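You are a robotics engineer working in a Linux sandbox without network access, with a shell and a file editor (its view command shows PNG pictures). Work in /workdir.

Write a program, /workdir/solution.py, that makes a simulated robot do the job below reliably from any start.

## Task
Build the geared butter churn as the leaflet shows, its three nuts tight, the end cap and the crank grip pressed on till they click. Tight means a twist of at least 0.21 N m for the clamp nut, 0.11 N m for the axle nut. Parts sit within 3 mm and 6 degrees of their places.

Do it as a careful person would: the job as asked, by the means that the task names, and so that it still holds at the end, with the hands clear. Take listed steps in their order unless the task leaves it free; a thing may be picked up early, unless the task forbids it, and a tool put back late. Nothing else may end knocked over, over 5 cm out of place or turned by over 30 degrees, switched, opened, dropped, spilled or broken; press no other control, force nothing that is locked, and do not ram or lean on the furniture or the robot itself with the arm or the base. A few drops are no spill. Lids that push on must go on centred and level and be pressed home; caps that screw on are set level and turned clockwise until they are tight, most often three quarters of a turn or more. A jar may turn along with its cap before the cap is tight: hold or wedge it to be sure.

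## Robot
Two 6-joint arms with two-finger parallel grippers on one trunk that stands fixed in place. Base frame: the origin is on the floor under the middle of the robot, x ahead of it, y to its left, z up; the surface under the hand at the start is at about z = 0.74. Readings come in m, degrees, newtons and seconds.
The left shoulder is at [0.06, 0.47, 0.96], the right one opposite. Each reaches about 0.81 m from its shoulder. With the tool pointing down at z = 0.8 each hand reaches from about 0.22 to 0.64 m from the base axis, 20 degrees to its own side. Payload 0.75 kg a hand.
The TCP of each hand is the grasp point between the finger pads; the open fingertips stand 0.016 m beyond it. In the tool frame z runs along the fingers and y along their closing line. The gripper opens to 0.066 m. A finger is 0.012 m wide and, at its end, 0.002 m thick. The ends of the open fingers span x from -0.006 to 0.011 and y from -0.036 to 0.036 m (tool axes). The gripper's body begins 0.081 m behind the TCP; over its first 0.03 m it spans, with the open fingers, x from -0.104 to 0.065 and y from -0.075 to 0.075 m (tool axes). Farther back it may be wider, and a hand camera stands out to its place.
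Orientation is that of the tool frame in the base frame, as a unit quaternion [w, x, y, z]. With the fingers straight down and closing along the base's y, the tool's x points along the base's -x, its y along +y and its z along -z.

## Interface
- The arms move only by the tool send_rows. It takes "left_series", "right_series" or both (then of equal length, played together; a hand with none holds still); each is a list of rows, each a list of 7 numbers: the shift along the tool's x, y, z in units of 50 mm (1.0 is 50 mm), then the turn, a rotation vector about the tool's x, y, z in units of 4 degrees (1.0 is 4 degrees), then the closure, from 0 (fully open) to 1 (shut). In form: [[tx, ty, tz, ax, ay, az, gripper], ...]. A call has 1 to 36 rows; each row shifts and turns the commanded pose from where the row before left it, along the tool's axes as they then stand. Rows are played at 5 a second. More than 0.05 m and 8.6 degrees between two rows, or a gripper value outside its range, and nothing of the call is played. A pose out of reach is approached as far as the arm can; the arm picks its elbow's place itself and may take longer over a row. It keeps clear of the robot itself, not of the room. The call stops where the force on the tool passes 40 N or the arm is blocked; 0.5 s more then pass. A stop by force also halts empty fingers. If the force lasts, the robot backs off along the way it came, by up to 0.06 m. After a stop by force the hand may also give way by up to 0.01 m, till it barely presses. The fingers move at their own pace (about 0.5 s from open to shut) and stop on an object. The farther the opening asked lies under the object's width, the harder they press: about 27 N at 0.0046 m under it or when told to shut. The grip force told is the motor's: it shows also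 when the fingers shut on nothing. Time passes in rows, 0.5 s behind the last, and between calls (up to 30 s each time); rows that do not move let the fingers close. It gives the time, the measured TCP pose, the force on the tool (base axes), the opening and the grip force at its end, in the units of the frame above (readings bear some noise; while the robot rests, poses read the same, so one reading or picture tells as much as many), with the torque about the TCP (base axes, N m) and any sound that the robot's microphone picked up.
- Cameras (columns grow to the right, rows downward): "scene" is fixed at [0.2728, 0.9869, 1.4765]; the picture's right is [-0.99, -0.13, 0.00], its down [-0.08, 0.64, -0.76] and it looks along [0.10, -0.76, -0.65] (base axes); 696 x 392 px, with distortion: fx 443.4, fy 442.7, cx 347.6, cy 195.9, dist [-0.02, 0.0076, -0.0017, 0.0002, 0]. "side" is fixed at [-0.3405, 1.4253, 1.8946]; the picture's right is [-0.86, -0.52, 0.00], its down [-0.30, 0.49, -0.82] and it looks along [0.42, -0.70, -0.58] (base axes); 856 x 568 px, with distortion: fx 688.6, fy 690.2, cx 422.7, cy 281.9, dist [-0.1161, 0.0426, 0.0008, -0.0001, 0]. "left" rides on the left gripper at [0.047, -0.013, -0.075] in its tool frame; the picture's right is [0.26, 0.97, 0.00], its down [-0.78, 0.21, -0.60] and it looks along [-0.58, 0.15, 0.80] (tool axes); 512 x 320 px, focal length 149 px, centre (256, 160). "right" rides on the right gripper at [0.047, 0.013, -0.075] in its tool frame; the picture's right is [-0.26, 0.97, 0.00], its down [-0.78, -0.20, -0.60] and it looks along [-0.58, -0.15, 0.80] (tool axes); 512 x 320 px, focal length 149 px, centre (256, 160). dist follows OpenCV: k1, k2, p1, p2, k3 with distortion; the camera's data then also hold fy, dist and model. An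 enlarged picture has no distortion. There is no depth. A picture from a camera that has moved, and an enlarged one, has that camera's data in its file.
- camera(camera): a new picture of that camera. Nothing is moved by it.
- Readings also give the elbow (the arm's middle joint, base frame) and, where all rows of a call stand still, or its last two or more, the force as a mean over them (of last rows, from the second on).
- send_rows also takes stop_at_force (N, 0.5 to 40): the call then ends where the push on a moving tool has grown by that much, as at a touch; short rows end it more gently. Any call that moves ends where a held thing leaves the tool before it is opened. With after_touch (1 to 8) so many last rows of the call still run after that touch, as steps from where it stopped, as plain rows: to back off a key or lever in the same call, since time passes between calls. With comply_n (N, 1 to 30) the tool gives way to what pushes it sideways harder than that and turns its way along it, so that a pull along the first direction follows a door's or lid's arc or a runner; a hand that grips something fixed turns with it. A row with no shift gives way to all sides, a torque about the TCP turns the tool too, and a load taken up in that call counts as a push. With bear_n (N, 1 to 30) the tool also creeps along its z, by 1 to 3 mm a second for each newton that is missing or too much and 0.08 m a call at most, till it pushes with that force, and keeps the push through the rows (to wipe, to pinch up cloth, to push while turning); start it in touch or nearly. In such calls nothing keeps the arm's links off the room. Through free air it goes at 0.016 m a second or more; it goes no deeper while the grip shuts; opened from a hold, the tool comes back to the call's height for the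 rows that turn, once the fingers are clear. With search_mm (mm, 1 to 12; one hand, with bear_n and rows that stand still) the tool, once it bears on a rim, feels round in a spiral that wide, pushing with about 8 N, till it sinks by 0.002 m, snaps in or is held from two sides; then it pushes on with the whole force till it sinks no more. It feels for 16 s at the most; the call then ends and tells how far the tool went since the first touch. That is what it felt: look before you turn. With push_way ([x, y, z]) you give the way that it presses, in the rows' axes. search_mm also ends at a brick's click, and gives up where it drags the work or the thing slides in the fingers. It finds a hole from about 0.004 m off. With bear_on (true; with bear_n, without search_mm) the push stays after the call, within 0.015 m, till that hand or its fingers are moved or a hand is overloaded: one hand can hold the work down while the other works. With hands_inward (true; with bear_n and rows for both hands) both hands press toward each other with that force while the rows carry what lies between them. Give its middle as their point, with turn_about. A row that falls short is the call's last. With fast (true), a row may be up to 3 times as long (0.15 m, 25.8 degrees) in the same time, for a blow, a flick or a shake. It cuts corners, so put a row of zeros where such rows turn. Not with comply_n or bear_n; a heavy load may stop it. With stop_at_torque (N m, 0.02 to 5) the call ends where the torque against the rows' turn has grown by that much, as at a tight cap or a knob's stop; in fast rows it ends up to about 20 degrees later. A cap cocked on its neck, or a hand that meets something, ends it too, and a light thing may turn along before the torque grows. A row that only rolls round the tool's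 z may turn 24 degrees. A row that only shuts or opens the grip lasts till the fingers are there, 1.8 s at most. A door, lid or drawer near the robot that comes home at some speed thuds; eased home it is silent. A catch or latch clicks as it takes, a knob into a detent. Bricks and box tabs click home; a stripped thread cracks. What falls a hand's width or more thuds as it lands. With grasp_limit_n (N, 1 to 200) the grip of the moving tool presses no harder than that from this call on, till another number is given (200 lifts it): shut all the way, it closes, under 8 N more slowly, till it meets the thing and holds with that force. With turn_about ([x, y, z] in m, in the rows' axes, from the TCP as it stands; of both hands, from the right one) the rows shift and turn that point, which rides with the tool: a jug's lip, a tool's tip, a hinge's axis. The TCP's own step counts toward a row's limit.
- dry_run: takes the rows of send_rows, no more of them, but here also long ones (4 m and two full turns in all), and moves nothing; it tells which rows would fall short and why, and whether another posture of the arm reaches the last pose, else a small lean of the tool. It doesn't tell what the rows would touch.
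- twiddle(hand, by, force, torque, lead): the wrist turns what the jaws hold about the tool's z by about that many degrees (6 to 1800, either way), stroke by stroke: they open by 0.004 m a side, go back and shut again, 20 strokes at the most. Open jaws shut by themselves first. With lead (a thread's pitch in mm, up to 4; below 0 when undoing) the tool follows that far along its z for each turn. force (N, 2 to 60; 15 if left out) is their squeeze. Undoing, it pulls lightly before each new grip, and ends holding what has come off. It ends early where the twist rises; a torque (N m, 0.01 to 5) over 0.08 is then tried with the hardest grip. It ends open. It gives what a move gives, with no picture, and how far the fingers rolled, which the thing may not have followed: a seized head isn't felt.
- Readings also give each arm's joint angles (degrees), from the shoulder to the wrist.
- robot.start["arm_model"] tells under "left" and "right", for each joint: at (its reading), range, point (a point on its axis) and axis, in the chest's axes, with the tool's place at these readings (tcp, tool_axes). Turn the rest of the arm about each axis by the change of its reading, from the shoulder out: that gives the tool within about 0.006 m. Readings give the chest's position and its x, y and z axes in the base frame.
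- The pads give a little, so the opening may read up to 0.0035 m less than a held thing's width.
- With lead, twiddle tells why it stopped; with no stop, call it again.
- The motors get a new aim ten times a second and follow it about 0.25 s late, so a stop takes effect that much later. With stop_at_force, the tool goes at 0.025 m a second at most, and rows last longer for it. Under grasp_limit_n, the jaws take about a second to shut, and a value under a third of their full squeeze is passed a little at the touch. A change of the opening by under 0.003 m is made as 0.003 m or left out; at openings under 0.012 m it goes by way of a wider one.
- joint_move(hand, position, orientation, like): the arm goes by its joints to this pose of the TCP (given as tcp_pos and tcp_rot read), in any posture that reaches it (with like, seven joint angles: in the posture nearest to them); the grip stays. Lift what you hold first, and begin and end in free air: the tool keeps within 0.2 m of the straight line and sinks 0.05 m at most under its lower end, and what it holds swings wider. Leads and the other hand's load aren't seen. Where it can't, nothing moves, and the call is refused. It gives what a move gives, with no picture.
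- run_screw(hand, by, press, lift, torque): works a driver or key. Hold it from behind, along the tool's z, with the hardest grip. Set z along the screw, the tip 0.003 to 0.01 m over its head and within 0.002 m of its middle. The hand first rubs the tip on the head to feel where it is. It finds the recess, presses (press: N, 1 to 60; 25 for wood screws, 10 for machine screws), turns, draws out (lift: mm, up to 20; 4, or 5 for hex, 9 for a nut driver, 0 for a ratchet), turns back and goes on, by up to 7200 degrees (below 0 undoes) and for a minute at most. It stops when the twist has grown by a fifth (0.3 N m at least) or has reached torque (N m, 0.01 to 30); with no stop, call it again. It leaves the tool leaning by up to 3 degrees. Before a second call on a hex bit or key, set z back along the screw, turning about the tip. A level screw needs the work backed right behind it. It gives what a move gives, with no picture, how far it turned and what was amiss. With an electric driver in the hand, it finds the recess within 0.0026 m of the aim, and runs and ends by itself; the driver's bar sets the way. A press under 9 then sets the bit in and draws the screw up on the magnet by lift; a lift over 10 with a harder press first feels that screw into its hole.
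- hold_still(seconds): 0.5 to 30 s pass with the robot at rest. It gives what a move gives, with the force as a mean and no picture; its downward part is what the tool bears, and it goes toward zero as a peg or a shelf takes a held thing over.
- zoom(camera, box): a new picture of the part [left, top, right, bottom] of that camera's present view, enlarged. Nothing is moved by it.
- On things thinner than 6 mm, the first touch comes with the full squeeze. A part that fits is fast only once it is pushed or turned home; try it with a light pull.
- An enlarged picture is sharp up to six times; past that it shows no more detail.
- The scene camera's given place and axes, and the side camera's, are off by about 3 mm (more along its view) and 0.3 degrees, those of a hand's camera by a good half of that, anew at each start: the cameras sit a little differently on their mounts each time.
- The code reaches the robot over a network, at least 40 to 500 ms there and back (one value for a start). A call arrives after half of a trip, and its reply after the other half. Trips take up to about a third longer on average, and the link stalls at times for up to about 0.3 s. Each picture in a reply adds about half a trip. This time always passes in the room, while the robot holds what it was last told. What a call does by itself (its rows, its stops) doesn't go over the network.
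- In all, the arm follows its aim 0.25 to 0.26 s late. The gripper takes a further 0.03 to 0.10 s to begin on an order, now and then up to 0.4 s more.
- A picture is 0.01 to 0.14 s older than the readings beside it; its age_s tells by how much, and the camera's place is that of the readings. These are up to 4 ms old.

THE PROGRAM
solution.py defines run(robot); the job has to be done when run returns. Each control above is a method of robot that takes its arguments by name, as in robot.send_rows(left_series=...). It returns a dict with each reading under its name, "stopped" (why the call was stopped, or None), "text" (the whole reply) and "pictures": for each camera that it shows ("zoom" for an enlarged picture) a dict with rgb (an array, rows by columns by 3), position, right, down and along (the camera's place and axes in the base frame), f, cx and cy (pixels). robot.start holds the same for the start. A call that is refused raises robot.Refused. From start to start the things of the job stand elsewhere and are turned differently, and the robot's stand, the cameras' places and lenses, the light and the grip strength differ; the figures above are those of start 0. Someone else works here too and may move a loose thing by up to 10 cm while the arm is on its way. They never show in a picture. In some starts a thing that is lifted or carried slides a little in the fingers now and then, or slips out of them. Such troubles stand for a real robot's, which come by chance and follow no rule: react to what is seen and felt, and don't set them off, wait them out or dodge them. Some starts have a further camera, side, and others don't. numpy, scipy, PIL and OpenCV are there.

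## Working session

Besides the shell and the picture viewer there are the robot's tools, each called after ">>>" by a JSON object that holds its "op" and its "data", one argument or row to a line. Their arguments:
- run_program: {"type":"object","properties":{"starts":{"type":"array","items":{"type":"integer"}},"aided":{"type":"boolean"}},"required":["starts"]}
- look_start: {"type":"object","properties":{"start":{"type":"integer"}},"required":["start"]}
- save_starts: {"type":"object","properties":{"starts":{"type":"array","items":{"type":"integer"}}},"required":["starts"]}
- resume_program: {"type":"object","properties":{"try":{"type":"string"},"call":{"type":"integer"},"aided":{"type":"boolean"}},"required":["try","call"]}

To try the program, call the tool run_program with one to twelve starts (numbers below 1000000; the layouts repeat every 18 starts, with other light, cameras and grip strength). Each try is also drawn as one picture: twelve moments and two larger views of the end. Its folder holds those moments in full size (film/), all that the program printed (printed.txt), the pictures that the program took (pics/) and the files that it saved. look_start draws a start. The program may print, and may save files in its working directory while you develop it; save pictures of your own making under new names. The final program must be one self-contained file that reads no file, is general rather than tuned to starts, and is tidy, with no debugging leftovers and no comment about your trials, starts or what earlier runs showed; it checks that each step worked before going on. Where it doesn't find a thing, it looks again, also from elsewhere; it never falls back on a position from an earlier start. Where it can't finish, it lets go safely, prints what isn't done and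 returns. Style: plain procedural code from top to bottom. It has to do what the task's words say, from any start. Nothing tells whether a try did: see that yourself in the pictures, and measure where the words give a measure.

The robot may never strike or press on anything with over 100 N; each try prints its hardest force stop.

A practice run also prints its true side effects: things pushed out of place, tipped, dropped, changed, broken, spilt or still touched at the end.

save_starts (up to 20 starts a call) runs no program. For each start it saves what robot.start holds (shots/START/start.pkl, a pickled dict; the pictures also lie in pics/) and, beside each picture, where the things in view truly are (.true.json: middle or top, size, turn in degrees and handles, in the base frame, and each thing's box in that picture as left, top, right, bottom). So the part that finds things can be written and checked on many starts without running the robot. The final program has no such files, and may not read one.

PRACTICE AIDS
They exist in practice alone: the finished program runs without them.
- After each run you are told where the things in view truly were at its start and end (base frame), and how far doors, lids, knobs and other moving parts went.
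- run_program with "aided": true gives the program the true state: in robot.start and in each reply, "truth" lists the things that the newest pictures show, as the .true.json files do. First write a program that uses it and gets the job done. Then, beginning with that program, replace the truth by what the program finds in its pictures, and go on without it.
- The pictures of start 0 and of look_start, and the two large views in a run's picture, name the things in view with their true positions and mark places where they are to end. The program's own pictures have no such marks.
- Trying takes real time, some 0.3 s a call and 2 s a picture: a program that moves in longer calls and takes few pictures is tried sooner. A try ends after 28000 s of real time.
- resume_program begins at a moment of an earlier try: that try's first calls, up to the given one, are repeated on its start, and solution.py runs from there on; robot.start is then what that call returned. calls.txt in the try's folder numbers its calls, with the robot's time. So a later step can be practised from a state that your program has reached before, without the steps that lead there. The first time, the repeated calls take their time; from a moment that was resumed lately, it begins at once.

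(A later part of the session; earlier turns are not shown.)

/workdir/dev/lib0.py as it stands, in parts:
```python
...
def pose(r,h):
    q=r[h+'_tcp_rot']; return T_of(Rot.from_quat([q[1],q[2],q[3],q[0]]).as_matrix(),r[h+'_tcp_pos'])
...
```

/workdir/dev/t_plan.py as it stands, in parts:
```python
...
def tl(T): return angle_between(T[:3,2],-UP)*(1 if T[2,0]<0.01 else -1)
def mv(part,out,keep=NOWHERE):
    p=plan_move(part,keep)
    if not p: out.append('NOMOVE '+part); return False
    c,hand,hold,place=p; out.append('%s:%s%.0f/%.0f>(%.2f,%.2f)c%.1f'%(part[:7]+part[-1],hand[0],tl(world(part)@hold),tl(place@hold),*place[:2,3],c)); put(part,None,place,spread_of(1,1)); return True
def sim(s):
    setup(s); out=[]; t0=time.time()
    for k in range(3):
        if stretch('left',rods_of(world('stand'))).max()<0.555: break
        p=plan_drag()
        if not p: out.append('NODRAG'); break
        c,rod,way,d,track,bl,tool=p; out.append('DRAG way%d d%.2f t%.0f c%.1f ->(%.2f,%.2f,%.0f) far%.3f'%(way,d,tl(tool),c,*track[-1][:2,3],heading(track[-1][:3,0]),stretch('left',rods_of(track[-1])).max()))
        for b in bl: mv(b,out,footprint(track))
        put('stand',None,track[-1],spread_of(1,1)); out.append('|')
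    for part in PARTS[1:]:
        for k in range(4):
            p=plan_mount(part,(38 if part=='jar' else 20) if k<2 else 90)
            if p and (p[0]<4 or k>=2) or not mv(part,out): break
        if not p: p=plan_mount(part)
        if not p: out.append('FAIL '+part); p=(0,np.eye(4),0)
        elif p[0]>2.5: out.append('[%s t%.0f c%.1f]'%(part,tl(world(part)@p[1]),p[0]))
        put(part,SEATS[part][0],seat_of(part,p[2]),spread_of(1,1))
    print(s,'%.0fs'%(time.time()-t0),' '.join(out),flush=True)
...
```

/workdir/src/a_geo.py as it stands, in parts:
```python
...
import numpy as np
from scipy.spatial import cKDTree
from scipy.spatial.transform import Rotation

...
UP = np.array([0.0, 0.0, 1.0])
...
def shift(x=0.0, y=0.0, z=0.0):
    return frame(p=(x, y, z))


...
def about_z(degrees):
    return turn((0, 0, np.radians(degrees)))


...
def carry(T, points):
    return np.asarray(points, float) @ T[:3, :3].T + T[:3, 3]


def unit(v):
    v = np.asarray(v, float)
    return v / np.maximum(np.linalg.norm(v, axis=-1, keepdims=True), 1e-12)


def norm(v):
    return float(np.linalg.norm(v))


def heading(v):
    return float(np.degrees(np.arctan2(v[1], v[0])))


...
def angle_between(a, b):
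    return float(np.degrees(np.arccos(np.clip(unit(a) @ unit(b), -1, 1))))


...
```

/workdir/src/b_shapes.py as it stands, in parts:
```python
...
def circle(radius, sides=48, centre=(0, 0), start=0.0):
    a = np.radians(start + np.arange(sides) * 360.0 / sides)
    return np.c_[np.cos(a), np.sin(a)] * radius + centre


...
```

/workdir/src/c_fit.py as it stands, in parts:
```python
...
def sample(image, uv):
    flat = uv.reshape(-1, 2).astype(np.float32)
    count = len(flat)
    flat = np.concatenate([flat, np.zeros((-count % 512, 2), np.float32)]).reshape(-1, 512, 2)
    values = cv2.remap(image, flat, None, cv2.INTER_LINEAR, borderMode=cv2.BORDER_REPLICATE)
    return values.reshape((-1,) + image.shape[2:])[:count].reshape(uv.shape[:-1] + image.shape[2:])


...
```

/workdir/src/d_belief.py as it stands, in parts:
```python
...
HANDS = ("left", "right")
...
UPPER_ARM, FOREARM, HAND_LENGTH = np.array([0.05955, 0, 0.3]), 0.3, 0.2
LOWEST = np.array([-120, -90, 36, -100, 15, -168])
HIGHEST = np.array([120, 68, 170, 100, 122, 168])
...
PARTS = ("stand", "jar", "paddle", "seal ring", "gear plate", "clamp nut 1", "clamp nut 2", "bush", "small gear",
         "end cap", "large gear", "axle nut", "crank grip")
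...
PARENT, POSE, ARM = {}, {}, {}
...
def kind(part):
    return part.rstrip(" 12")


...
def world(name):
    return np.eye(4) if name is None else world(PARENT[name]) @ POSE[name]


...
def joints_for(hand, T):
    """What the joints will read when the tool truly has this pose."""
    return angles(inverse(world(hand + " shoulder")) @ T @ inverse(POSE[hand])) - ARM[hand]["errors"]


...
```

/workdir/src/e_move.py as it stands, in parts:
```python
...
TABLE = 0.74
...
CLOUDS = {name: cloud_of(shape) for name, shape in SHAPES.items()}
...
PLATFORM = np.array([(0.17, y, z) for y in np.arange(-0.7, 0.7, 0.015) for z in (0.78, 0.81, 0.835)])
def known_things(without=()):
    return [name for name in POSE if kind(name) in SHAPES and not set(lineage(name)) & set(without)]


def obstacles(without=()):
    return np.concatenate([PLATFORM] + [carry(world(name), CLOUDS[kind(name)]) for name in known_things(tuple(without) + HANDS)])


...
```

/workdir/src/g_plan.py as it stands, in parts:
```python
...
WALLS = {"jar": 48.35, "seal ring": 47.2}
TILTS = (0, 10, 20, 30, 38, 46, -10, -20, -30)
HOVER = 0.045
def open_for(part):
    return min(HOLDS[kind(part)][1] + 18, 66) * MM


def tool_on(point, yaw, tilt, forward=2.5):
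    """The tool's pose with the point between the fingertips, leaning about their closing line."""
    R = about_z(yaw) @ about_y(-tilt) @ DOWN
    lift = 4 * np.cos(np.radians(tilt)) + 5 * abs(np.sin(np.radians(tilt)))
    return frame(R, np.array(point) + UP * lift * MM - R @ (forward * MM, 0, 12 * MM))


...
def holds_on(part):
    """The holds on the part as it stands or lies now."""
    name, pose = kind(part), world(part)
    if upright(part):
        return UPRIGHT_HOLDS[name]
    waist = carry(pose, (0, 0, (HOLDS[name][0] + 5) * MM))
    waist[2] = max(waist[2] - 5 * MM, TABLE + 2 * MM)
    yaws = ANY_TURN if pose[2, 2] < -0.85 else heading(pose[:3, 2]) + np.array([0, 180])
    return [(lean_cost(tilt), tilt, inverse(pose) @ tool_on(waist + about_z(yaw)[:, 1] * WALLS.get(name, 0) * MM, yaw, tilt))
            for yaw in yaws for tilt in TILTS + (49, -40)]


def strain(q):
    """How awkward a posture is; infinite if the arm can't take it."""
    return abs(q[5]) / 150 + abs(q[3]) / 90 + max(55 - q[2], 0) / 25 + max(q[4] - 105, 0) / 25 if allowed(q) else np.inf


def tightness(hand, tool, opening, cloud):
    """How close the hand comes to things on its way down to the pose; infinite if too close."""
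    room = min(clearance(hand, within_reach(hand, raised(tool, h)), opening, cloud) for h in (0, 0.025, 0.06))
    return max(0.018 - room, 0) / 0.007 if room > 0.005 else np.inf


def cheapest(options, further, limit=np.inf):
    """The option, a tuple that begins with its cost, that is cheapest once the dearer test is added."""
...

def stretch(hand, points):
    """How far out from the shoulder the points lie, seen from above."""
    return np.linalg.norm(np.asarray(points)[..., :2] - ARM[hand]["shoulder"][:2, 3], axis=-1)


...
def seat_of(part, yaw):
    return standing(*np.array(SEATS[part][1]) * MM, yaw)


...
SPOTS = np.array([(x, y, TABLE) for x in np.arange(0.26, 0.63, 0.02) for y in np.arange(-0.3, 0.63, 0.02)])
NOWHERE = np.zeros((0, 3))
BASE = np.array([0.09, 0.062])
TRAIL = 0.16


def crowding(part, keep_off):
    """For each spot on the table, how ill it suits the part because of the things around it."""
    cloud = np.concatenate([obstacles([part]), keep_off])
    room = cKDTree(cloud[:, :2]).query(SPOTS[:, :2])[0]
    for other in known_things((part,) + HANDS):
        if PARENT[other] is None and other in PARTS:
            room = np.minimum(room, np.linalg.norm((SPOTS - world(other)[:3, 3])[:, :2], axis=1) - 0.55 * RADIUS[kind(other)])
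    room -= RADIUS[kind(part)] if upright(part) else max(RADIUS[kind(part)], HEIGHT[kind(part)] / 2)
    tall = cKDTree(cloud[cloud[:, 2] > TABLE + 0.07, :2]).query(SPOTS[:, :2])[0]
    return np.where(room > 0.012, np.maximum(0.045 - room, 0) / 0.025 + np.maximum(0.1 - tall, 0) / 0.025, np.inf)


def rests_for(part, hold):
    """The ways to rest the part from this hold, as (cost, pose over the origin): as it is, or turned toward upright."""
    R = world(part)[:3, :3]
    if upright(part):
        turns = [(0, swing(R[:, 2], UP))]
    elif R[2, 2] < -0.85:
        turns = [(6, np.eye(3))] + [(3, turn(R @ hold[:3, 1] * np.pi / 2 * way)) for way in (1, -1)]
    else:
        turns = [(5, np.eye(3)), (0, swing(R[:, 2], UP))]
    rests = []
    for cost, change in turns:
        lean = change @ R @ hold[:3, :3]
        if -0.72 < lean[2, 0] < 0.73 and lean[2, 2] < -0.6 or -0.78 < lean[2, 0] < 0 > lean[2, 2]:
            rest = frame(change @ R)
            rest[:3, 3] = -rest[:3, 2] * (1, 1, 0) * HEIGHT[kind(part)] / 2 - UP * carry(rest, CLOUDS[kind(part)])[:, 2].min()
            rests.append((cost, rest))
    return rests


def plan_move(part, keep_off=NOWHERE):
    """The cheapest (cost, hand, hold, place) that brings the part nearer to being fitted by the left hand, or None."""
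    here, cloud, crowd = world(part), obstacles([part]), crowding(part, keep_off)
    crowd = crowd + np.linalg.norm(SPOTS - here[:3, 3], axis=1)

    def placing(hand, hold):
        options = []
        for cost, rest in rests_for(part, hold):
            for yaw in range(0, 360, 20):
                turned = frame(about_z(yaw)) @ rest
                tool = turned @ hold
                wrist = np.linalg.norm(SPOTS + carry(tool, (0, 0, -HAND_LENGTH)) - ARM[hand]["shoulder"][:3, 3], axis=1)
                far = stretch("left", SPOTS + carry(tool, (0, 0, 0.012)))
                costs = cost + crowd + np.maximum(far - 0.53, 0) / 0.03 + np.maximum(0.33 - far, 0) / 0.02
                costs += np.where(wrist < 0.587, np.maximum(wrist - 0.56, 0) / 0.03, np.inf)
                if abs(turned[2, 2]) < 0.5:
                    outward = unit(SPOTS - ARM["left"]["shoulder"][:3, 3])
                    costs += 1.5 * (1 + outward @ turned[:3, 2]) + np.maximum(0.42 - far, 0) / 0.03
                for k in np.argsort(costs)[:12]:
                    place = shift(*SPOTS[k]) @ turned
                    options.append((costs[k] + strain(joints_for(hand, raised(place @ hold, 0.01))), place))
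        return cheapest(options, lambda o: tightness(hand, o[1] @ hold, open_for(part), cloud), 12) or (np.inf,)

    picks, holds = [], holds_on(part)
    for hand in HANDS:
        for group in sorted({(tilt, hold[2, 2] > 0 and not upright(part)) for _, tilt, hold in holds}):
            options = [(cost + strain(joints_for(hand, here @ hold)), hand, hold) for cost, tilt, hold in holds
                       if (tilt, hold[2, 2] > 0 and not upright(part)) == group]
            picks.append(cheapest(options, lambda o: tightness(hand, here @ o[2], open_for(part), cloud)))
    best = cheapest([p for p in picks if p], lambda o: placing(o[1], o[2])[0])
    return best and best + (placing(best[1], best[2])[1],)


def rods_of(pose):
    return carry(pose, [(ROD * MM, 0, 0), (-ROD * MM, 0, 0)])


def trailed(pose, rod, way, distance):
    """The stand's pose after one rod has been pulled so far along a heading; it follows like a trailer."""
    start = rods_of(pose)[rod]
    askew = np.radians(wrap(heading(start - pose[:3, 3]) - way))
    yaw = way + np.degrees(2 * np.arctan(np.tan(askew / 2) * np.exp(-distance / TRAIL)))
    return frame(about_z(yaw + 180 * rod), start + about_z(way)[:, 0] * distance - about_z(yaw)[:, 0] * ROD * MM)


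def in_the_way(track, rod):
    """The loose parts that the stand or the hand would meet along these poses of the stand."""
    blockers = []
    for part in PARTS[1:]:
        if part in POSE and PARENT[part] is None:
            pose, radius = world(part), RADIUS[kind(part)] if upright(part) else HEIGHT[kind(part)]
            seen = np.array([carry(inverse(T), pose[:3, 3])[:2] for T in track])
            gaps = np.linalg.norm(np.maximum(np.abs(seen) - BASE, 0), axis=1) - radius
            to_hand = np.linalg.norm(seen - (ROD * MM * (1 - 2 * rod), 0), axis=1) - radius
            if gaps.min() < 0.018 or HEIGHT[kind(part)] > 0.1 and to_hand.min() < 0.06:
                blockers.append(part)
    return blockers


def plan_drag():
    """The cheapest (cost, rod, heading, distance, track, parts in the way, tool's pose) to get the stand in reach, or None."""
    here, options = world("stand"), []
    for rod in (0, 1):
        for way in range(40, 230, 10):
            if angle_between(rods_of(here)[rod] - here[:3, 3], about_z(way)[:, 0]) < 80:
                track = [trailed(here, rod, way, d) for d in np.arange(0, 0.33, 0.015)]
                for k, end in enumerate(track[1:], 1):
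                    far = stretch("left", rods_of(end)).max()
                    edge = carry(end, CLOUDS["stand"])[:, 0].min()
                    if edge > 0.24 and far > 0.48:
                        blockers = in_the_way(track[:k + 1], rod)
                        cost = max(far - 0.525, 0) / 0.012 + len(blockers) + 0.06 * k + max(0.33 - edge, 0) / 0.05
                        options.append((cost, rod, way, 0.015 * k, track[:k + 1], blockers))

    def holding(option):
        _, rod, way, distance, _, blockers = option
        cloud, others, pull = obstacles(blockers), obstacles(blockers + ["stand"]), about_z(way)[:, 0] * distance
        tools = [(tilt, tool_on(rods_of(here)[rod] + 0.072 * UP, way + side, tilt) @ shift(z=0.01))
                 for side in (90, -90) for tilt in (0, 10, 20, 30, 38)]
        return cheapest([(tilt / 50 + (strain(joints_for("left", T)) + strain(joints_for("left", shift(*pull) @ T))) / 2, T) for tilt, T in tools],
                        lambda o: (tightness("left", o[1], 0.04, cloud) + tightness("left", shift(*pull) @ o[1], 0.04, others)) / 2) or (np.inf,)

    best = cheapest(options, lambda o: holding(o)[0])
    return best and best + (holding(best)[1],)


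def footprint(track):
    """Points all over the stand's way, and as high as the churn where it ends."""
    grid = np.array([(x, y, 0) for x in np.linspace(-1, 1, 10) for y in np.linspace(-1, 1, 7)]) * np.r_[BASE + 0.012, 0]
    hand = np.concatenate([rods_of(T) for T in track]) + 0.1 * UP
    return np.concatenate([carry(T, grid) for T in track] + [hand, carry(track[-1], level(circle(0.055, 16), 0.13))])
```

```bash
cd /workdir; python3 - <<'EOF'
s=open('src/g_plan.py').read()
a=s.index("def crowding("); b=s.index("def rests_for(")
s=s[:a]+'''def room_map(outlines):
    """A function that tells how far points lie from all the outlines, seen from above."""
    free = np.full((400, 250), 255, np.uint8)
    for points in outlines:
        cv2.fillConvexPoly(free, cv2.convexHull(((points[:, :2] + (0, 0.7)) / 0.004).astype(np.int32)), 0)
    room = cv2.distanceTransform(free, cv2.DIST_L2, 5) * 0.004
    return lambda points: sample(room, (points[..., :2] + (0, 0.7)) / 0.004)


def ground_of(part, pose):
    """Points all over the part, seen from above."""
    cloud = carry(pose, CLOUDS[kind(part)])
    rim = cloud[np.argmax(cloud[:, :2] @ circle(1, 16).T, axis=0)]
    return np.concatenate([rim.mean(0) + (rim - rim.mean(0)) * share for share in (1, 0.65, 0.3)])


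'''+s[b:]
s=s.replace("def plan_move(part, keep_off=NOWHERE):","def plan_move(part, track=()):")
s=s.replace('''    here, cloud, crowd = world(part), obstacles([part]), crowding(part, keep_off)
    crowd = crowd + np.linalg.norm(SPOTS - here[:3, 3], axis=1)
''','''    here, cloud = world(part), obstacles([part])
    things = [PLATFORM] + [carry(world(name), CLOUDS[kind(name)]) for name in known_things((part,) + HANDS)]
    things += [carry(T, CHURN) for T in list(track) + [world("stand")]]
    room, headroom = room_map(things), room_map([p[p[:, 2] > TABLE + 0.07] for p in things if p[:, 2].max() > TABLE + 0.07])
    bother = np.linalg.norm(SPOTS - here[:3, 3], axis=1) + np.maximum(0.33 - SPOTS[:, 0], 0) / 0.07
''')
s=s.replace('''                far = stretch("left", SPOTS + carry(tool, (0, 0, 0.012)))
                costs = cost + crowd + np.maximum(far - 0.53, 0) / 0.03 + np.maximum(0.33 - far, 0) / 0.02
''','''                handle, gaps = SPOTS + carry(tool, (0, 0, 0.012)), room(SPOTS[:, None] + ground_of(part, turned)).min(1)
                far = stretch("left", handle)
                costs = cost + bother + np.maximum(far - 0.53, 0) / 0.03 + np.maximum(0.33 - far, 0) / 0.02
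                costs += np.where(gaps > 0.015, np.maximum(0.045 - gaps, 0) / 0.025, np.inf) + np.maximum(0.09 - headroom(handle), 0) / 0.025
''')
s=s.replace("NOWHERE = np.zeros((0, 3))\n","")
s=s.replace("TRAIL = 0.16\n","""TRAIL = 0.16
CHURN = np.concatenate([CLOUDS["stand"], carry(seat_of("jar", 0), CLOUDS["jar"])] + [
    carry(seat_of("gear plate", yaw) @ T, CLOUDS[name])
    for yaw in (0, 180) for name, T in (("gear plate", np.eye(4)), ("large gear", seat_of("large gear", 0)))])
""")
s=s.replace("turns = [(6, np.eye(3))] + [(3, turn","turns = [(16, np.eye(3))] + [(8, turn").replace("turns = [(5, np.eye(3)), (0, swing","turns = [(8, np.eye(3)), (0, swing").replace("open_for(part), cloud), 12) or","open_for(part), cloud), 25) or")
s=s.replace("TILTS = (0, 10, 20, 30, 38, 46, -10, -20, -30)","TILTS = (0, 10, 20, 30, 38, 44, 49, -10, -20, -30)").replace("TILTS + (49, -40)","TILTS + (-40,)")
s=s[:s.index("def footprint(")]+'''def hemmed_in(stand):
    """The loose parts that would be much harder to take once the churn stands at this pose."""
    def picking(part, cloud):
        options = [(cost + strain(joints_for(hand, world(part) @ hold)), hand, hold) for cost, _, hold in holds_on(part) for hand in HANDS]
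        return (cheapest(options, lambda o: tightness(o[1], world(part) @ o[2], open_for(part), cloud)) or (np.inf,))[0]

    near = [part for part in PARTS[4:] if part in POSE and PARENT[part] is None and norm((world(part) - stand)[:2, 3]) < 0.28]
    return [part for part in near if picking(part, carry(stand, CHURN)) > picking(part, PLATFORM) + 1.1]
'''
open('src/g_plan.py','w').write(s)
s=open('src/a_geo.py').read().replace("from scipy.spatial import cKDTree\n",""); open('src/a_geo.py','w').write(s)
s=open('src/c_fit.py').read().replace("LOWEST = np.array([-120, -90, 36,","LOWEST = np.array([-120, -90, 34,"); open('src/c_fit.py','w').write(s)
s=open('dev/t_plan.py').read()
s=s.replace("keep=NOWHERE","keep=()").replace("for b in bl: mv(b,out,footprint(track))","for b in bl+[h for h in hemmed_in(track[-1]) if h not in bl]: mv(b,out,track)")
s=s.replace("    for part in PARTS[1:]:\n","    for b in hemmed_in(world('stand')): mv(b,out)\n    out.append('||')\n    for part in PARTS[1:]:\n")
s=s.replace("part[:7]+part[-1]","''.join(w[0] for w in part.split())+('' if ' ' in part else part[1:3])")
open('dev/t_plan.py','w').write(s)
EOF
cd dev; export OMP_NUM_THREADS=1; (python3 t_plan.py 0 1 2 3 4 5 6 7 8 > /tmp/p1.txt 2>&1 & python3 t_plan.py 9 10 11 12 13 14 15 16 17 > /tmp/p2.txt 2>&1; wait); cat /tmp/p1.txt /tmp/p2.txt | sed 's/0\././g'
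```

```text
0 7s sg:l0/0>(.36,.08)c.2 || gp:l30/30>(.56,.48)c4.0 lg:r0/0>(.34,.00)c1.1 cg:r0/0>(.35,-.02)c8.7 cg:l0/0>(.39,.02)c8.3 cg:l0/0>(.39,.02)c8.1 cg:l0/0>(.39,.02)c8.1 FAIL crank grip
1 7s DRAG way110 d.24 t20 c4.5 ->(.51,.30,-75) far.522 jar:l0/0>(.42,.52)c.3 ec:l0/0>(.56,.52)c.2 | || gp:r30/30>(.30,.12)c4.0 sg:r10/10>(.34,.04)c.8 an:r0/0>(.32,.02)c.5 cg:r44/-43>(.34,.04)c5.4
2 6s cn2:l30/30>(.52,.34)c2.7 bus:l0/0>(.52,.42)c.4 || gp:r10/10>(.36,.00)c4.3 cn1:l20/20>(.44,.38)c2.7 an:r0/0>(.32,.02)c.6 cg:r44/-43>(.34,.02)c4.8
3 12s cn1:l0/0>(.40,.52)c.9 cn2:l0/0>(.34,.02)c.8 an:l0/0>(.48,.52)c.5 || [gear plate t20 c3.5] lg:r0/0>(.32,.00)c.7 cg:r0/0>(.34,-.02)c9.4 cg:l0/0>(.33,-.02)c8.4 cg:l0/0>(.33,-.02)c8.4 cg:l0/0>(.33,-.02)c8.4 FAIL crank grip
4 10s DRAG way100 d.21 t20 c4.0 ->(.46,.20,-82) far.534 sr:l0/0>(.38,.40)c.2 NOMOVE clamp nut 1 bus:l0/0>(.44,.50)c.4 ec:l0/0>(.50,.48)c.4 | NOMOVE clamp nut 1 || gp:r0/0>(.30,-.04)c2.5 cn1:l38/38>(.56,.34)c4.3 lg:r0/0>(.32,.02)c.6 an:r0/0>(.32,.02)c.5 cg:r0/0>(.32,-.02)c8.9 cg:l-40/47>(.34,.04)c6.0
5 13s DRAG way120 d.18 t20 c3.9 ->(.44,.19,-68) far.532 cg:r0/0>(.31,-.04)c1.6 cn2:l0/0>(.40,.46)c.2 | || gp:r10/10>(.26,.10)c3.5 sg:r10/10>(.36,.04)c.7 lg:r10/10>(.36,.04)c1.1 an:r10/10>(.34,.04)c.9 cg:l0/0>(.35,.00)c8.3 cg:l0/0>(.35,.00)c8.2 cg:l0/0>(.35,.00)c8.2 cg:l0/0>(.35,.00)c8.2 FAIL crank grip
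6 5s DRAG way110 d.22 t20 c3.6 ->(.44,.20,-74) far.524 sr:l0/0>(.56,.50)c.3 NOMOVE bush | bus:l44/44>(.48,.36)c5.2 || gp:r0/0>(.38,.02)c2.3 cn1:r38/38>(.38,.04)c3.7 lg:r0/0>(.32,.02)c.5 an:r0/0>(.32,.02)c.5 cg:r-40/47>(.36,.04)c4.8
7 8s DRAG way100 d.28 t20 c3.5 ->(.53,.33,94) far.519 sr:l0/0>(.58,.54)c.4 cn1:l0/0>(.44,.48)c.1 | || jar:l49/49>(.52,.12)c4.0 gp:r0/0>(.30,.10)c3.1 an:r0/0>(.32,.02)c.3 cg:r0/0>(.33,-.02)c9.0 cg:l0/0>(.35,.00)c8.3 cg:l0/0>(.39,.02)c8.2 cg:l0/0>(.39,.02)c8.1 FAIL crank grip
8 9s DRAG way80 d.14 t20 c2.8 ->(.45,.18,-96) far.522 sr:l0/0>(.54,.40)c.4 cn1:l20/20>(.58,.52)c1.4 | || gp:r0/0>(.36,-.02)c2.5 cn2:r10/10>(.32,.00)c1.0 an:r0/0>(.32,.02)c.6 cg:l44/-43>(.44,.38)c3.3
9 10s DRAG way100 d.28 t38 c8.0 ->(.57,.32,-88) far.558 jar:l30/30>(.58,.52)c1.6 sr:l0/0>(.40,.62)c.3 ec:l-30/-30>(.40,.38)c3.6 | DRAG way90 d.10 t20 c2.3 ->(.57,.43,-89) far.523 jar:l0/0>(.56,.62)c.2 | || gp:r10/10>(.32,.06)c1.7 cn2:r0/0>(.32,.02)c.5 an:r0/0>(.32,.02)c.5 cg:r0/0>(.34,-.02)c9.3 cg:l0/0>(.40,.02)c8.3 cg:l0/0>(.42,.04)c8.2 cg:l0/0>(.42,.04)c8.1 FAIL crank grip
10 6s DRAG way110 d.22 t20 c3.7 ->(.42,.18,-75) far.524 sr:l0/0>(.42,.40)c.3 cn1:l0/0>(.50,.32)c.1 | || gp:r0/0>(.28,.02)c3.2 cn2:r0/0>(.28,.02)c1.1 lg:r0/0>(.28,.04)c1.0 cg:r-40/47>(.34,.02)c4.9
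11 5s DRAG way100 d.28 t20 c3.4 ->(.54,.37,-83) far.522 pad:l10/10>(.50,.54)c.6 | || gp:r10/10>(.26,.10)c4.6 an:r0/0>(.32,.02)c.7 cg:r44/-43>(.34,.04)c4.3
12 15s DRAG way190 d.15 t20 c3.2 ->(.42,.17,5) far.521 ec:l0/0>(.32,.02)c.3 sg:l0/0>(.44,.40)c.4 an:l0/0>(.52,.44)c.9 | || gp:r0/0>(.28,.06)c2.8 cn1:l20/20>(.56,.32)c1.6 cn2:r0/0>(.26,.04)c1.7 cg:r0/0>(.33,-.02)c9.4 cg:l0/0>(.33,-.02)c8.4 cg:l0/0>(.33,-.02)c8.4 cg:l0/0>(.33,-.02)c8.4 FAIL crank grip
13 9s DRAG way90 d.20 t20 c4.2 ->(.45,.20,-88) far.520 jar:l0/0>(.52,.40)c.4 pad:l0/0>(.42,.50)c.2 sg:l0/0>(.52,.56)c.5 | || gp:r0/0>(.34,-.06)c1.4 cn1:r20/20>(.30,.10)c2.8 lg:r0/0>(.32,.02)c.8 an:r0/0>(.32,.02)c.6 cg:r44/-43>(.36,.04)c4.6
14 6s DRAG way110 d.28 t38 c5.7 ->(.53,.32,104) far.538 sr:l0/0>(.34,.30)c.2 bus:l10/10>(.40,.44)c1.6 | || gp:r20/20>(.30,.04)c3.1 cn1:r10/10>(.34,.04)c.6 cn2:r0/0>(.32,.02)c.3 lg:r0/0>(.32,.02)c.6 an:r0/0>(.32,.02)c.4 cg:r44/-43>(.32,.02)c4.3
15 8s DRAG way100 d.18 t20 c3.2 ->(.44,.19,97) far.524 jar:l0/0>(.44,.50)c.3 bus:l0/0>(.58,.52)c.4 sg:l20/20>(.56,.62)c2.2 ec:l38/38>(.56,.30)c3.3 | || gp:r10/10>(.40,-.02)c1.8 cn2:r0/0>(.32,.02)c.6 lg:r0/0>(.34,.02)c1.2 an:r0/0>(.32,.02)c.6 cg:l44/-43>(.42,.38)c3.8
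16 11s DRAG way110 d.09 t20 c3.0 ->(.42,.17,-87) far.520 cn1:l20/20>(.50,.40)c1.1 sg:l0/0>(.44,.50)c.4 | || gp:r20/20>(.28,.04)c3.1 cn2:r0/0>(.30,.02)c.9 lg:r0/0>(.32,.02)c.8 an:r0/0>(.32,.00)c.7 cg:r44/-43>(.34,.02)c4.4
17 9s DRAG way120 d.22 t20 c3.7 ->(.46,.24,-72) far.519 sr:l0/0>(.56,.52)c.4 NOMOVE clamp nut 1 ec:l0/0>(.40,.52)c.5 NOMOVE axle nut | NOMOVE clamp nut 1 NOMOVE axle nut || gp:r20/20>(.26,.04)c4.3 cn1:l38/38>(.58,.38)c4.1 sg:r10/10>(.36,.04)c1.0 lg:r0/0>(.32,.02)c.5 NOMOVE axle nut FAIL axle nut cg:r44/-43>(.34,.04)c4.3
```

```bash
cd /workdir; python3 - <<'EOF'
s=open('src/g_plan.py').read()
s=s.replace('''def stretch(hand, points):''','''def ways_to_take(part):
    """Each (cost, hand, lean, hold) with which an arm reaches the part."""
    ways = [(cost + strain(joints_for(hand, world(part) @ hold)), hand, tilt, hold) for cost, tilt, hold in holds_on(part) for hand in HANDS]
    return [way for way in ways if way[0] < np.inf]


def best_way(part, ways, cloud):
    return cheapest(ways, lambda o: tightness(o[1], world(part) @ o[3], open_for(part), cloud)) or (np.inf,)


def stretch(hand, points):''')
s=s.replace('''                if abs(turned[2, 2]) < 0.5:
                    outward = unit(SPOTS - ARM["left"]["shoulder"][:3, 3])
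                    costs += 1.5 * (1 + outward @ turned[:3, 2]) + np.maximum(0.42 - far, 0) / 0.03
''','')
s=s.replace('''        return cheapest(options, lambda o: tightness(hand, o[1] @ hold, open_for(part), cloud), 25) or (np.inf,)
''','''        return cheapest(options, lambda o: tightness(hand, o[1] @ hold, open_for(part), cloud) + raising(o[1]), 25) or (np.inf,)

    def raising(place):
        if abs(place[2, 2]) > 0.5:
            return 0
        tools = [tool_on(place[:3, 3] + place[:3, 2] * 0.03, heading(place[:3, 2] * way), tilt) for way, tilt in ((-1, 44), (1, -40))]
        options = [(strain(joints_for(hand, T)), hand, T) for T in tools for hand in HANDS]
        return (cheapest(options, lambda o: tightness(o[1], o[2], open_for(part), cloud)) or (np.inf,))[0]
''')
a=s.index("    picks, holds = [], holds_on(part)"); b=s.index("def rods_of(")
s=s[:a]+'''    groups = {}
    for way in ways_to_take(part):
        groups.setdefault((way[1], way[2], way[3][2, 2] > 0), []).append(way)
    best = cheapest([best_way(part, ways, cloud) for ways in groups.values()], lambda o: placing(o[1], o[3])[0])
    return best and (best[0], best[1], best[3], placing(best[1], best[3])[1])


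'''+s[b:]
a=s.index("def plan_drag(")
s=s[:a]+'''def loose_near(pose):
    return [part for part in PARTS[1:] if part in POSE and PARENT[part] is None and norm((world(part) - pose)[:2, 3]) < 0.3]


def hindrance(part, ways, cloud):
    """How much harder the cloud makes it to take the part."""
    return min(best_way(part, ways, cloud)[0], 15) - min(best_way(part, ways, PLATFORM)[0], 15)


def hemmed_in(stand):
    """The loose parts that would be much harder to take once the churn stands at this pose."""
    return [part for part in loose_near(stand) if part in PARTS[4:] and hindrance(part, ways_to_take(part), carry(stand, CHURN)) > 1.1]


def plan_drag():
    """The cheapest (cost, rod, heading, track, parts in the way, tool's pose) to get the stand in reach, or None.
    A track of one pose means that the stand may stay."""
    here = world("stand")
    ways = {part: ways_to_take(part) for part in loose_near(here)}
    shut_off = [part for part in ways if hindrance(part, ways[part], carry(here, CLOUDS["stand"])) > 2]
    far = stretch("left", rods_of(here)).max()
    options = [(max(far - 0.54, 0) / 0.012, 0, 0, [here], [])] if far < 0.562 else []
    for rod in (0, 1):
        for way in range(40, 230, 10):
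            if angle_between(rods_of(here)[rod] - here[:3, 3], about_z(way)[:, 0]) < 80:
                track = [trailed(here, rod, way, d) for d in np.arange(0, 0.36, 0.015)]
                for k, end in enumerate(track[2:], 2):
                    far, edge = stretch("left", rods_of(end)).max(), carry(end, CLOUDS["stand"])[:, 0].min()
                    if edge > 0.24 and far > 0.42:
                        blockers = in_the_way(track[:k + 1], rod)
                        cost = 2 + max(far - 0.525, 0) / 0.012 + len(blockers) + 0.06 * k + max(0.33 - edge, 0) / 0.05
                        options.append((cost, rod, way, track[:k + 1], blockers))

    def holding(rod, way, track, blockers):
        if len(track) == 1:
            return 0, None
        cloud, others = obstacles(blockers), obstacles(blockers + ["stand"])
        pull = shift(*rods_of(track[-1])[rod] - rods_of(here)[rod])
        tools = [(tilt, tool_on(rods_of(here)[rod] + 0.072 * UP, way + side, tilt) @ shift(z=0.01))
                 for side in (90, -90) for tilt in (0, 10, 20, 30, 38)]
        return cheapest([(tilt / 50 + (strain(joints_for("left", T)) + strain(joints_for("left", pull @ T))) / 2, T) for tilt, T in tools],
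                        lambda o: (tightness("left", o[1], 0.04, cloud) + tightness("left", pull @ o[1], 0.04, others)) / 2) or (np.inf,)

    def hindering(track):
        return sum(hindrance(part, ways[part], carry(track[-1], CLOUDS["stand"])) for part in shut_off)

    best = cheapest(options, lambda o: holding(*o[1:])[0] + hindering(o[3]))
    return best and best + (holding(*best[1:])[1],)
'''
open('src/g_plan.py','w').write(s)
s=open('dev/t_plan.py').read()
s=s.replace("        if stretch('left',rods_of(world('stand'))).max()<0.555: break\n","").replace("c,rod,way,d,track,bl,tool=p;","c,rod,way,track,bl,tool=p; d=0.015*(len(track)-1)\n        if tool is None: break\n       ")
open('dev/t_plan.py','w').write(s)
EOF
cd dev; export OMP_NUM_THREADS=1; (python3 t_plan.py 0 1 2 3 4 5 6 7 8 > /tmp/p1.txt 2>&1 & python3 t_plan.py 9 10 11 12 13 14 15 16 17 > /tmp/p2.txt 2>&1; wait); cat /tmp/p1.txt /tmp/p2.txt | sed 's/0\././g; s/ [a-z0-9]*:[lr]0\/0>([-.,0-9]*)c\.[0-9]/ ./g'
```

```text
0 76s . || gp:l30/30>(.56,.48)c4.0 lg:r0/0>(.34,.00)c1.1 cg:r0/0>(.30,-.01)c1.1 cg:l44/-43>(.42,.42)c3.6
1 19s DRAG way110 d.24 t20 c6.5 ->(.51,.30,-75) far.522 . . | || gp:r30/30>(.30,.12)c4.0 sg:r10/10>(.34,.04)c.8 . cg:r44/-43>(.34,.04)c5.4
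2 36s cn2:l30/30>(.52,.34)c2.7 . || gp:r10/10>(.36,.00)c4.3 cn1:l20/20>(.44,.38)c2.7 . cg:r44/-43>(.34,.02)c4.8
3 75s . . . || [gear plate t20 c3.5] . cg:r0/0>(.36,.02)c1.3 cg:l44/-43>(.38,.38)c4.0
4 101s DRAG way100 d.21 t20 c6.0 ->(.46,.20,-82) far.534 . NOMOVE clamp nut 1 . . | NOMOVE clamp nut 1 || gp:r0/0>(.30,-.04)c2.5 cn1:l38/38>(.56,.34)c4.3 . . cg:r0/0>(.28,-.01)c1.3 cg:l44/-43>(.42,.40)c4.7
5 61s DRAG way120 d.18 t20 c5.9 ->(.44,.19,-68) far.532 cg:r10/10>(.36,.05)c12.3 . | || gp:r0/0>(.28,-.06)c3.7 sg:r0/0>(.30,-.04)c1.7 lg:r0/0>(.26,-.02)c1.9 an:r0/0>(.28,-.02)c1.2 cg:l44/-43>(.44,.38)c3.5
6 17s DRAG way110 d.28 t20 c5.9 ->(.42,.26,-73) far.475 . | || gp:r20/20>(.44,.04)c2.1 cn1:r38/38>(.40,.08)c2.2 bus:l44/44>(.36,.10)c4.9 . . cg:r-40/47>(.42,.08)c4.7
7 25s DRAG way90 d.34 t30 c5.5 ->(.57,.39,87) far.526 . | || jar:l49/49>(.56,.18)c4.0 gp:r0/0>(.30,.10)c3.1 . cg:r0/0>(.31,-.02)c1.1 cg:l44/-43>(.38,.24)c3.6
8 54s DRAG way80 d.14 t20 c4.8 ->(.45,.18,-96) far.522 . cn1:l20/20>(.58,.52)c1.4 | || gp:r0/0>(.36,-.02)c2.5 cn2:r10/10>(.32,.00)c1.0 . cg:l44/-43>(.44,.38)c3.3
9 35s DRAG way100 d.28 t38 c1.0 ->(.57,.32,-88) far.558 jar:l30/30>(.58,.52)c1.6 . ec:l-30/-30>(.40,.38)c3.6 | || gp:r10/10>(.32,.06)c1.7 . . cg:r0/0>(.36,.03)c9.8 cg:l44/-43>(.34,.18)c3.3
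10 26s DRAG way110 d.22 t20 c5.7 ->(.42,.18,-75) far.524 . . | || gp:r0/0>(.28,.02)c3.2 cn2:r0/0>(.28,.02)c1.1 lg:r0/0>(.28,.04)c1.0 cg:r-40/47>(.34,.02)c4.9
11 14s DRAG way100 d.28 t20 c5.4 ->(.54,.37,-83) far.522 pad:l10/10>(.50,.54)c.6 | || gp:r10/10>(.26,.10)c4.6 . cg:r44/-43>(.34,.04)c4.3
12 87s DRAG way190 d.15 t20 c5.2 ->(.42,.17,5) far.521 . . . | || gp:r0/0>(.28,.06)c2.8 cn1:l20/20>(.56,.32)c1.6 cn2:r0/0>(.26,.04)c1.7 cg:r0/0>(.36,.03)c1.0 cg:l44/-43>(.44,.38)c3.7
13 43s DRAG way90 d.20 t20 c6.2 ->(.45,.20,-88) far.520 . . . | || gp:r0/0>(.34,-.06)c1.4 cn1:r20/20>(.30,.10)c2.8 . . cg:r44/-43>(.36,.04)c4.6
14 17s DRAG way110 d.28 t38 c7.7 ->(.53,.32,104) far.538 . bus:l10/10>(.40,.44)c1.6 | || gp:r20/20>(.30,.04)c3.1 cn1:r10/10>(.34,.04)c.6 . . . cg:r44/-43>(.32,.02)c4.3
15 53s DRAG way100 d.18 t20 c5.2 ->(.44,.19,97) far.524 . . sg:l20/20>(.56,.62)c2.2 ec:l38/38>(.56,.30)c3.3 | || gp:r10/10>(.40,-.02)c1.8 . lg:r0/0>(.34,.02)c1.2 . cg:l44/-43>(.42,.38)c3.8
16 44s DRAG way110 d.09 t20 c5.0 ->(.42,.17,-87) far.520 cn1:l20/20>(.50,.40)c1.1 . | || gp:r20/20>(.28,.04)c3.1 . . . cg:r44/-43>(.34,.02)c4.4
17 25s DRAG way90 d.30 t20 c6.3 ->(.55,.34,-93) far.524 jar:l20/20>(.58,.58)c1.2 . . | || gp:r20/20>(.26,.04)c4.3 cn1:l38/38>(.48,.16)c3.5 sg:r10/10>(.36,.04)c1.0 . an:l49/49>(.48,.16)c6.1 cg:r44/-43>(.34,.04)c4.3
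```

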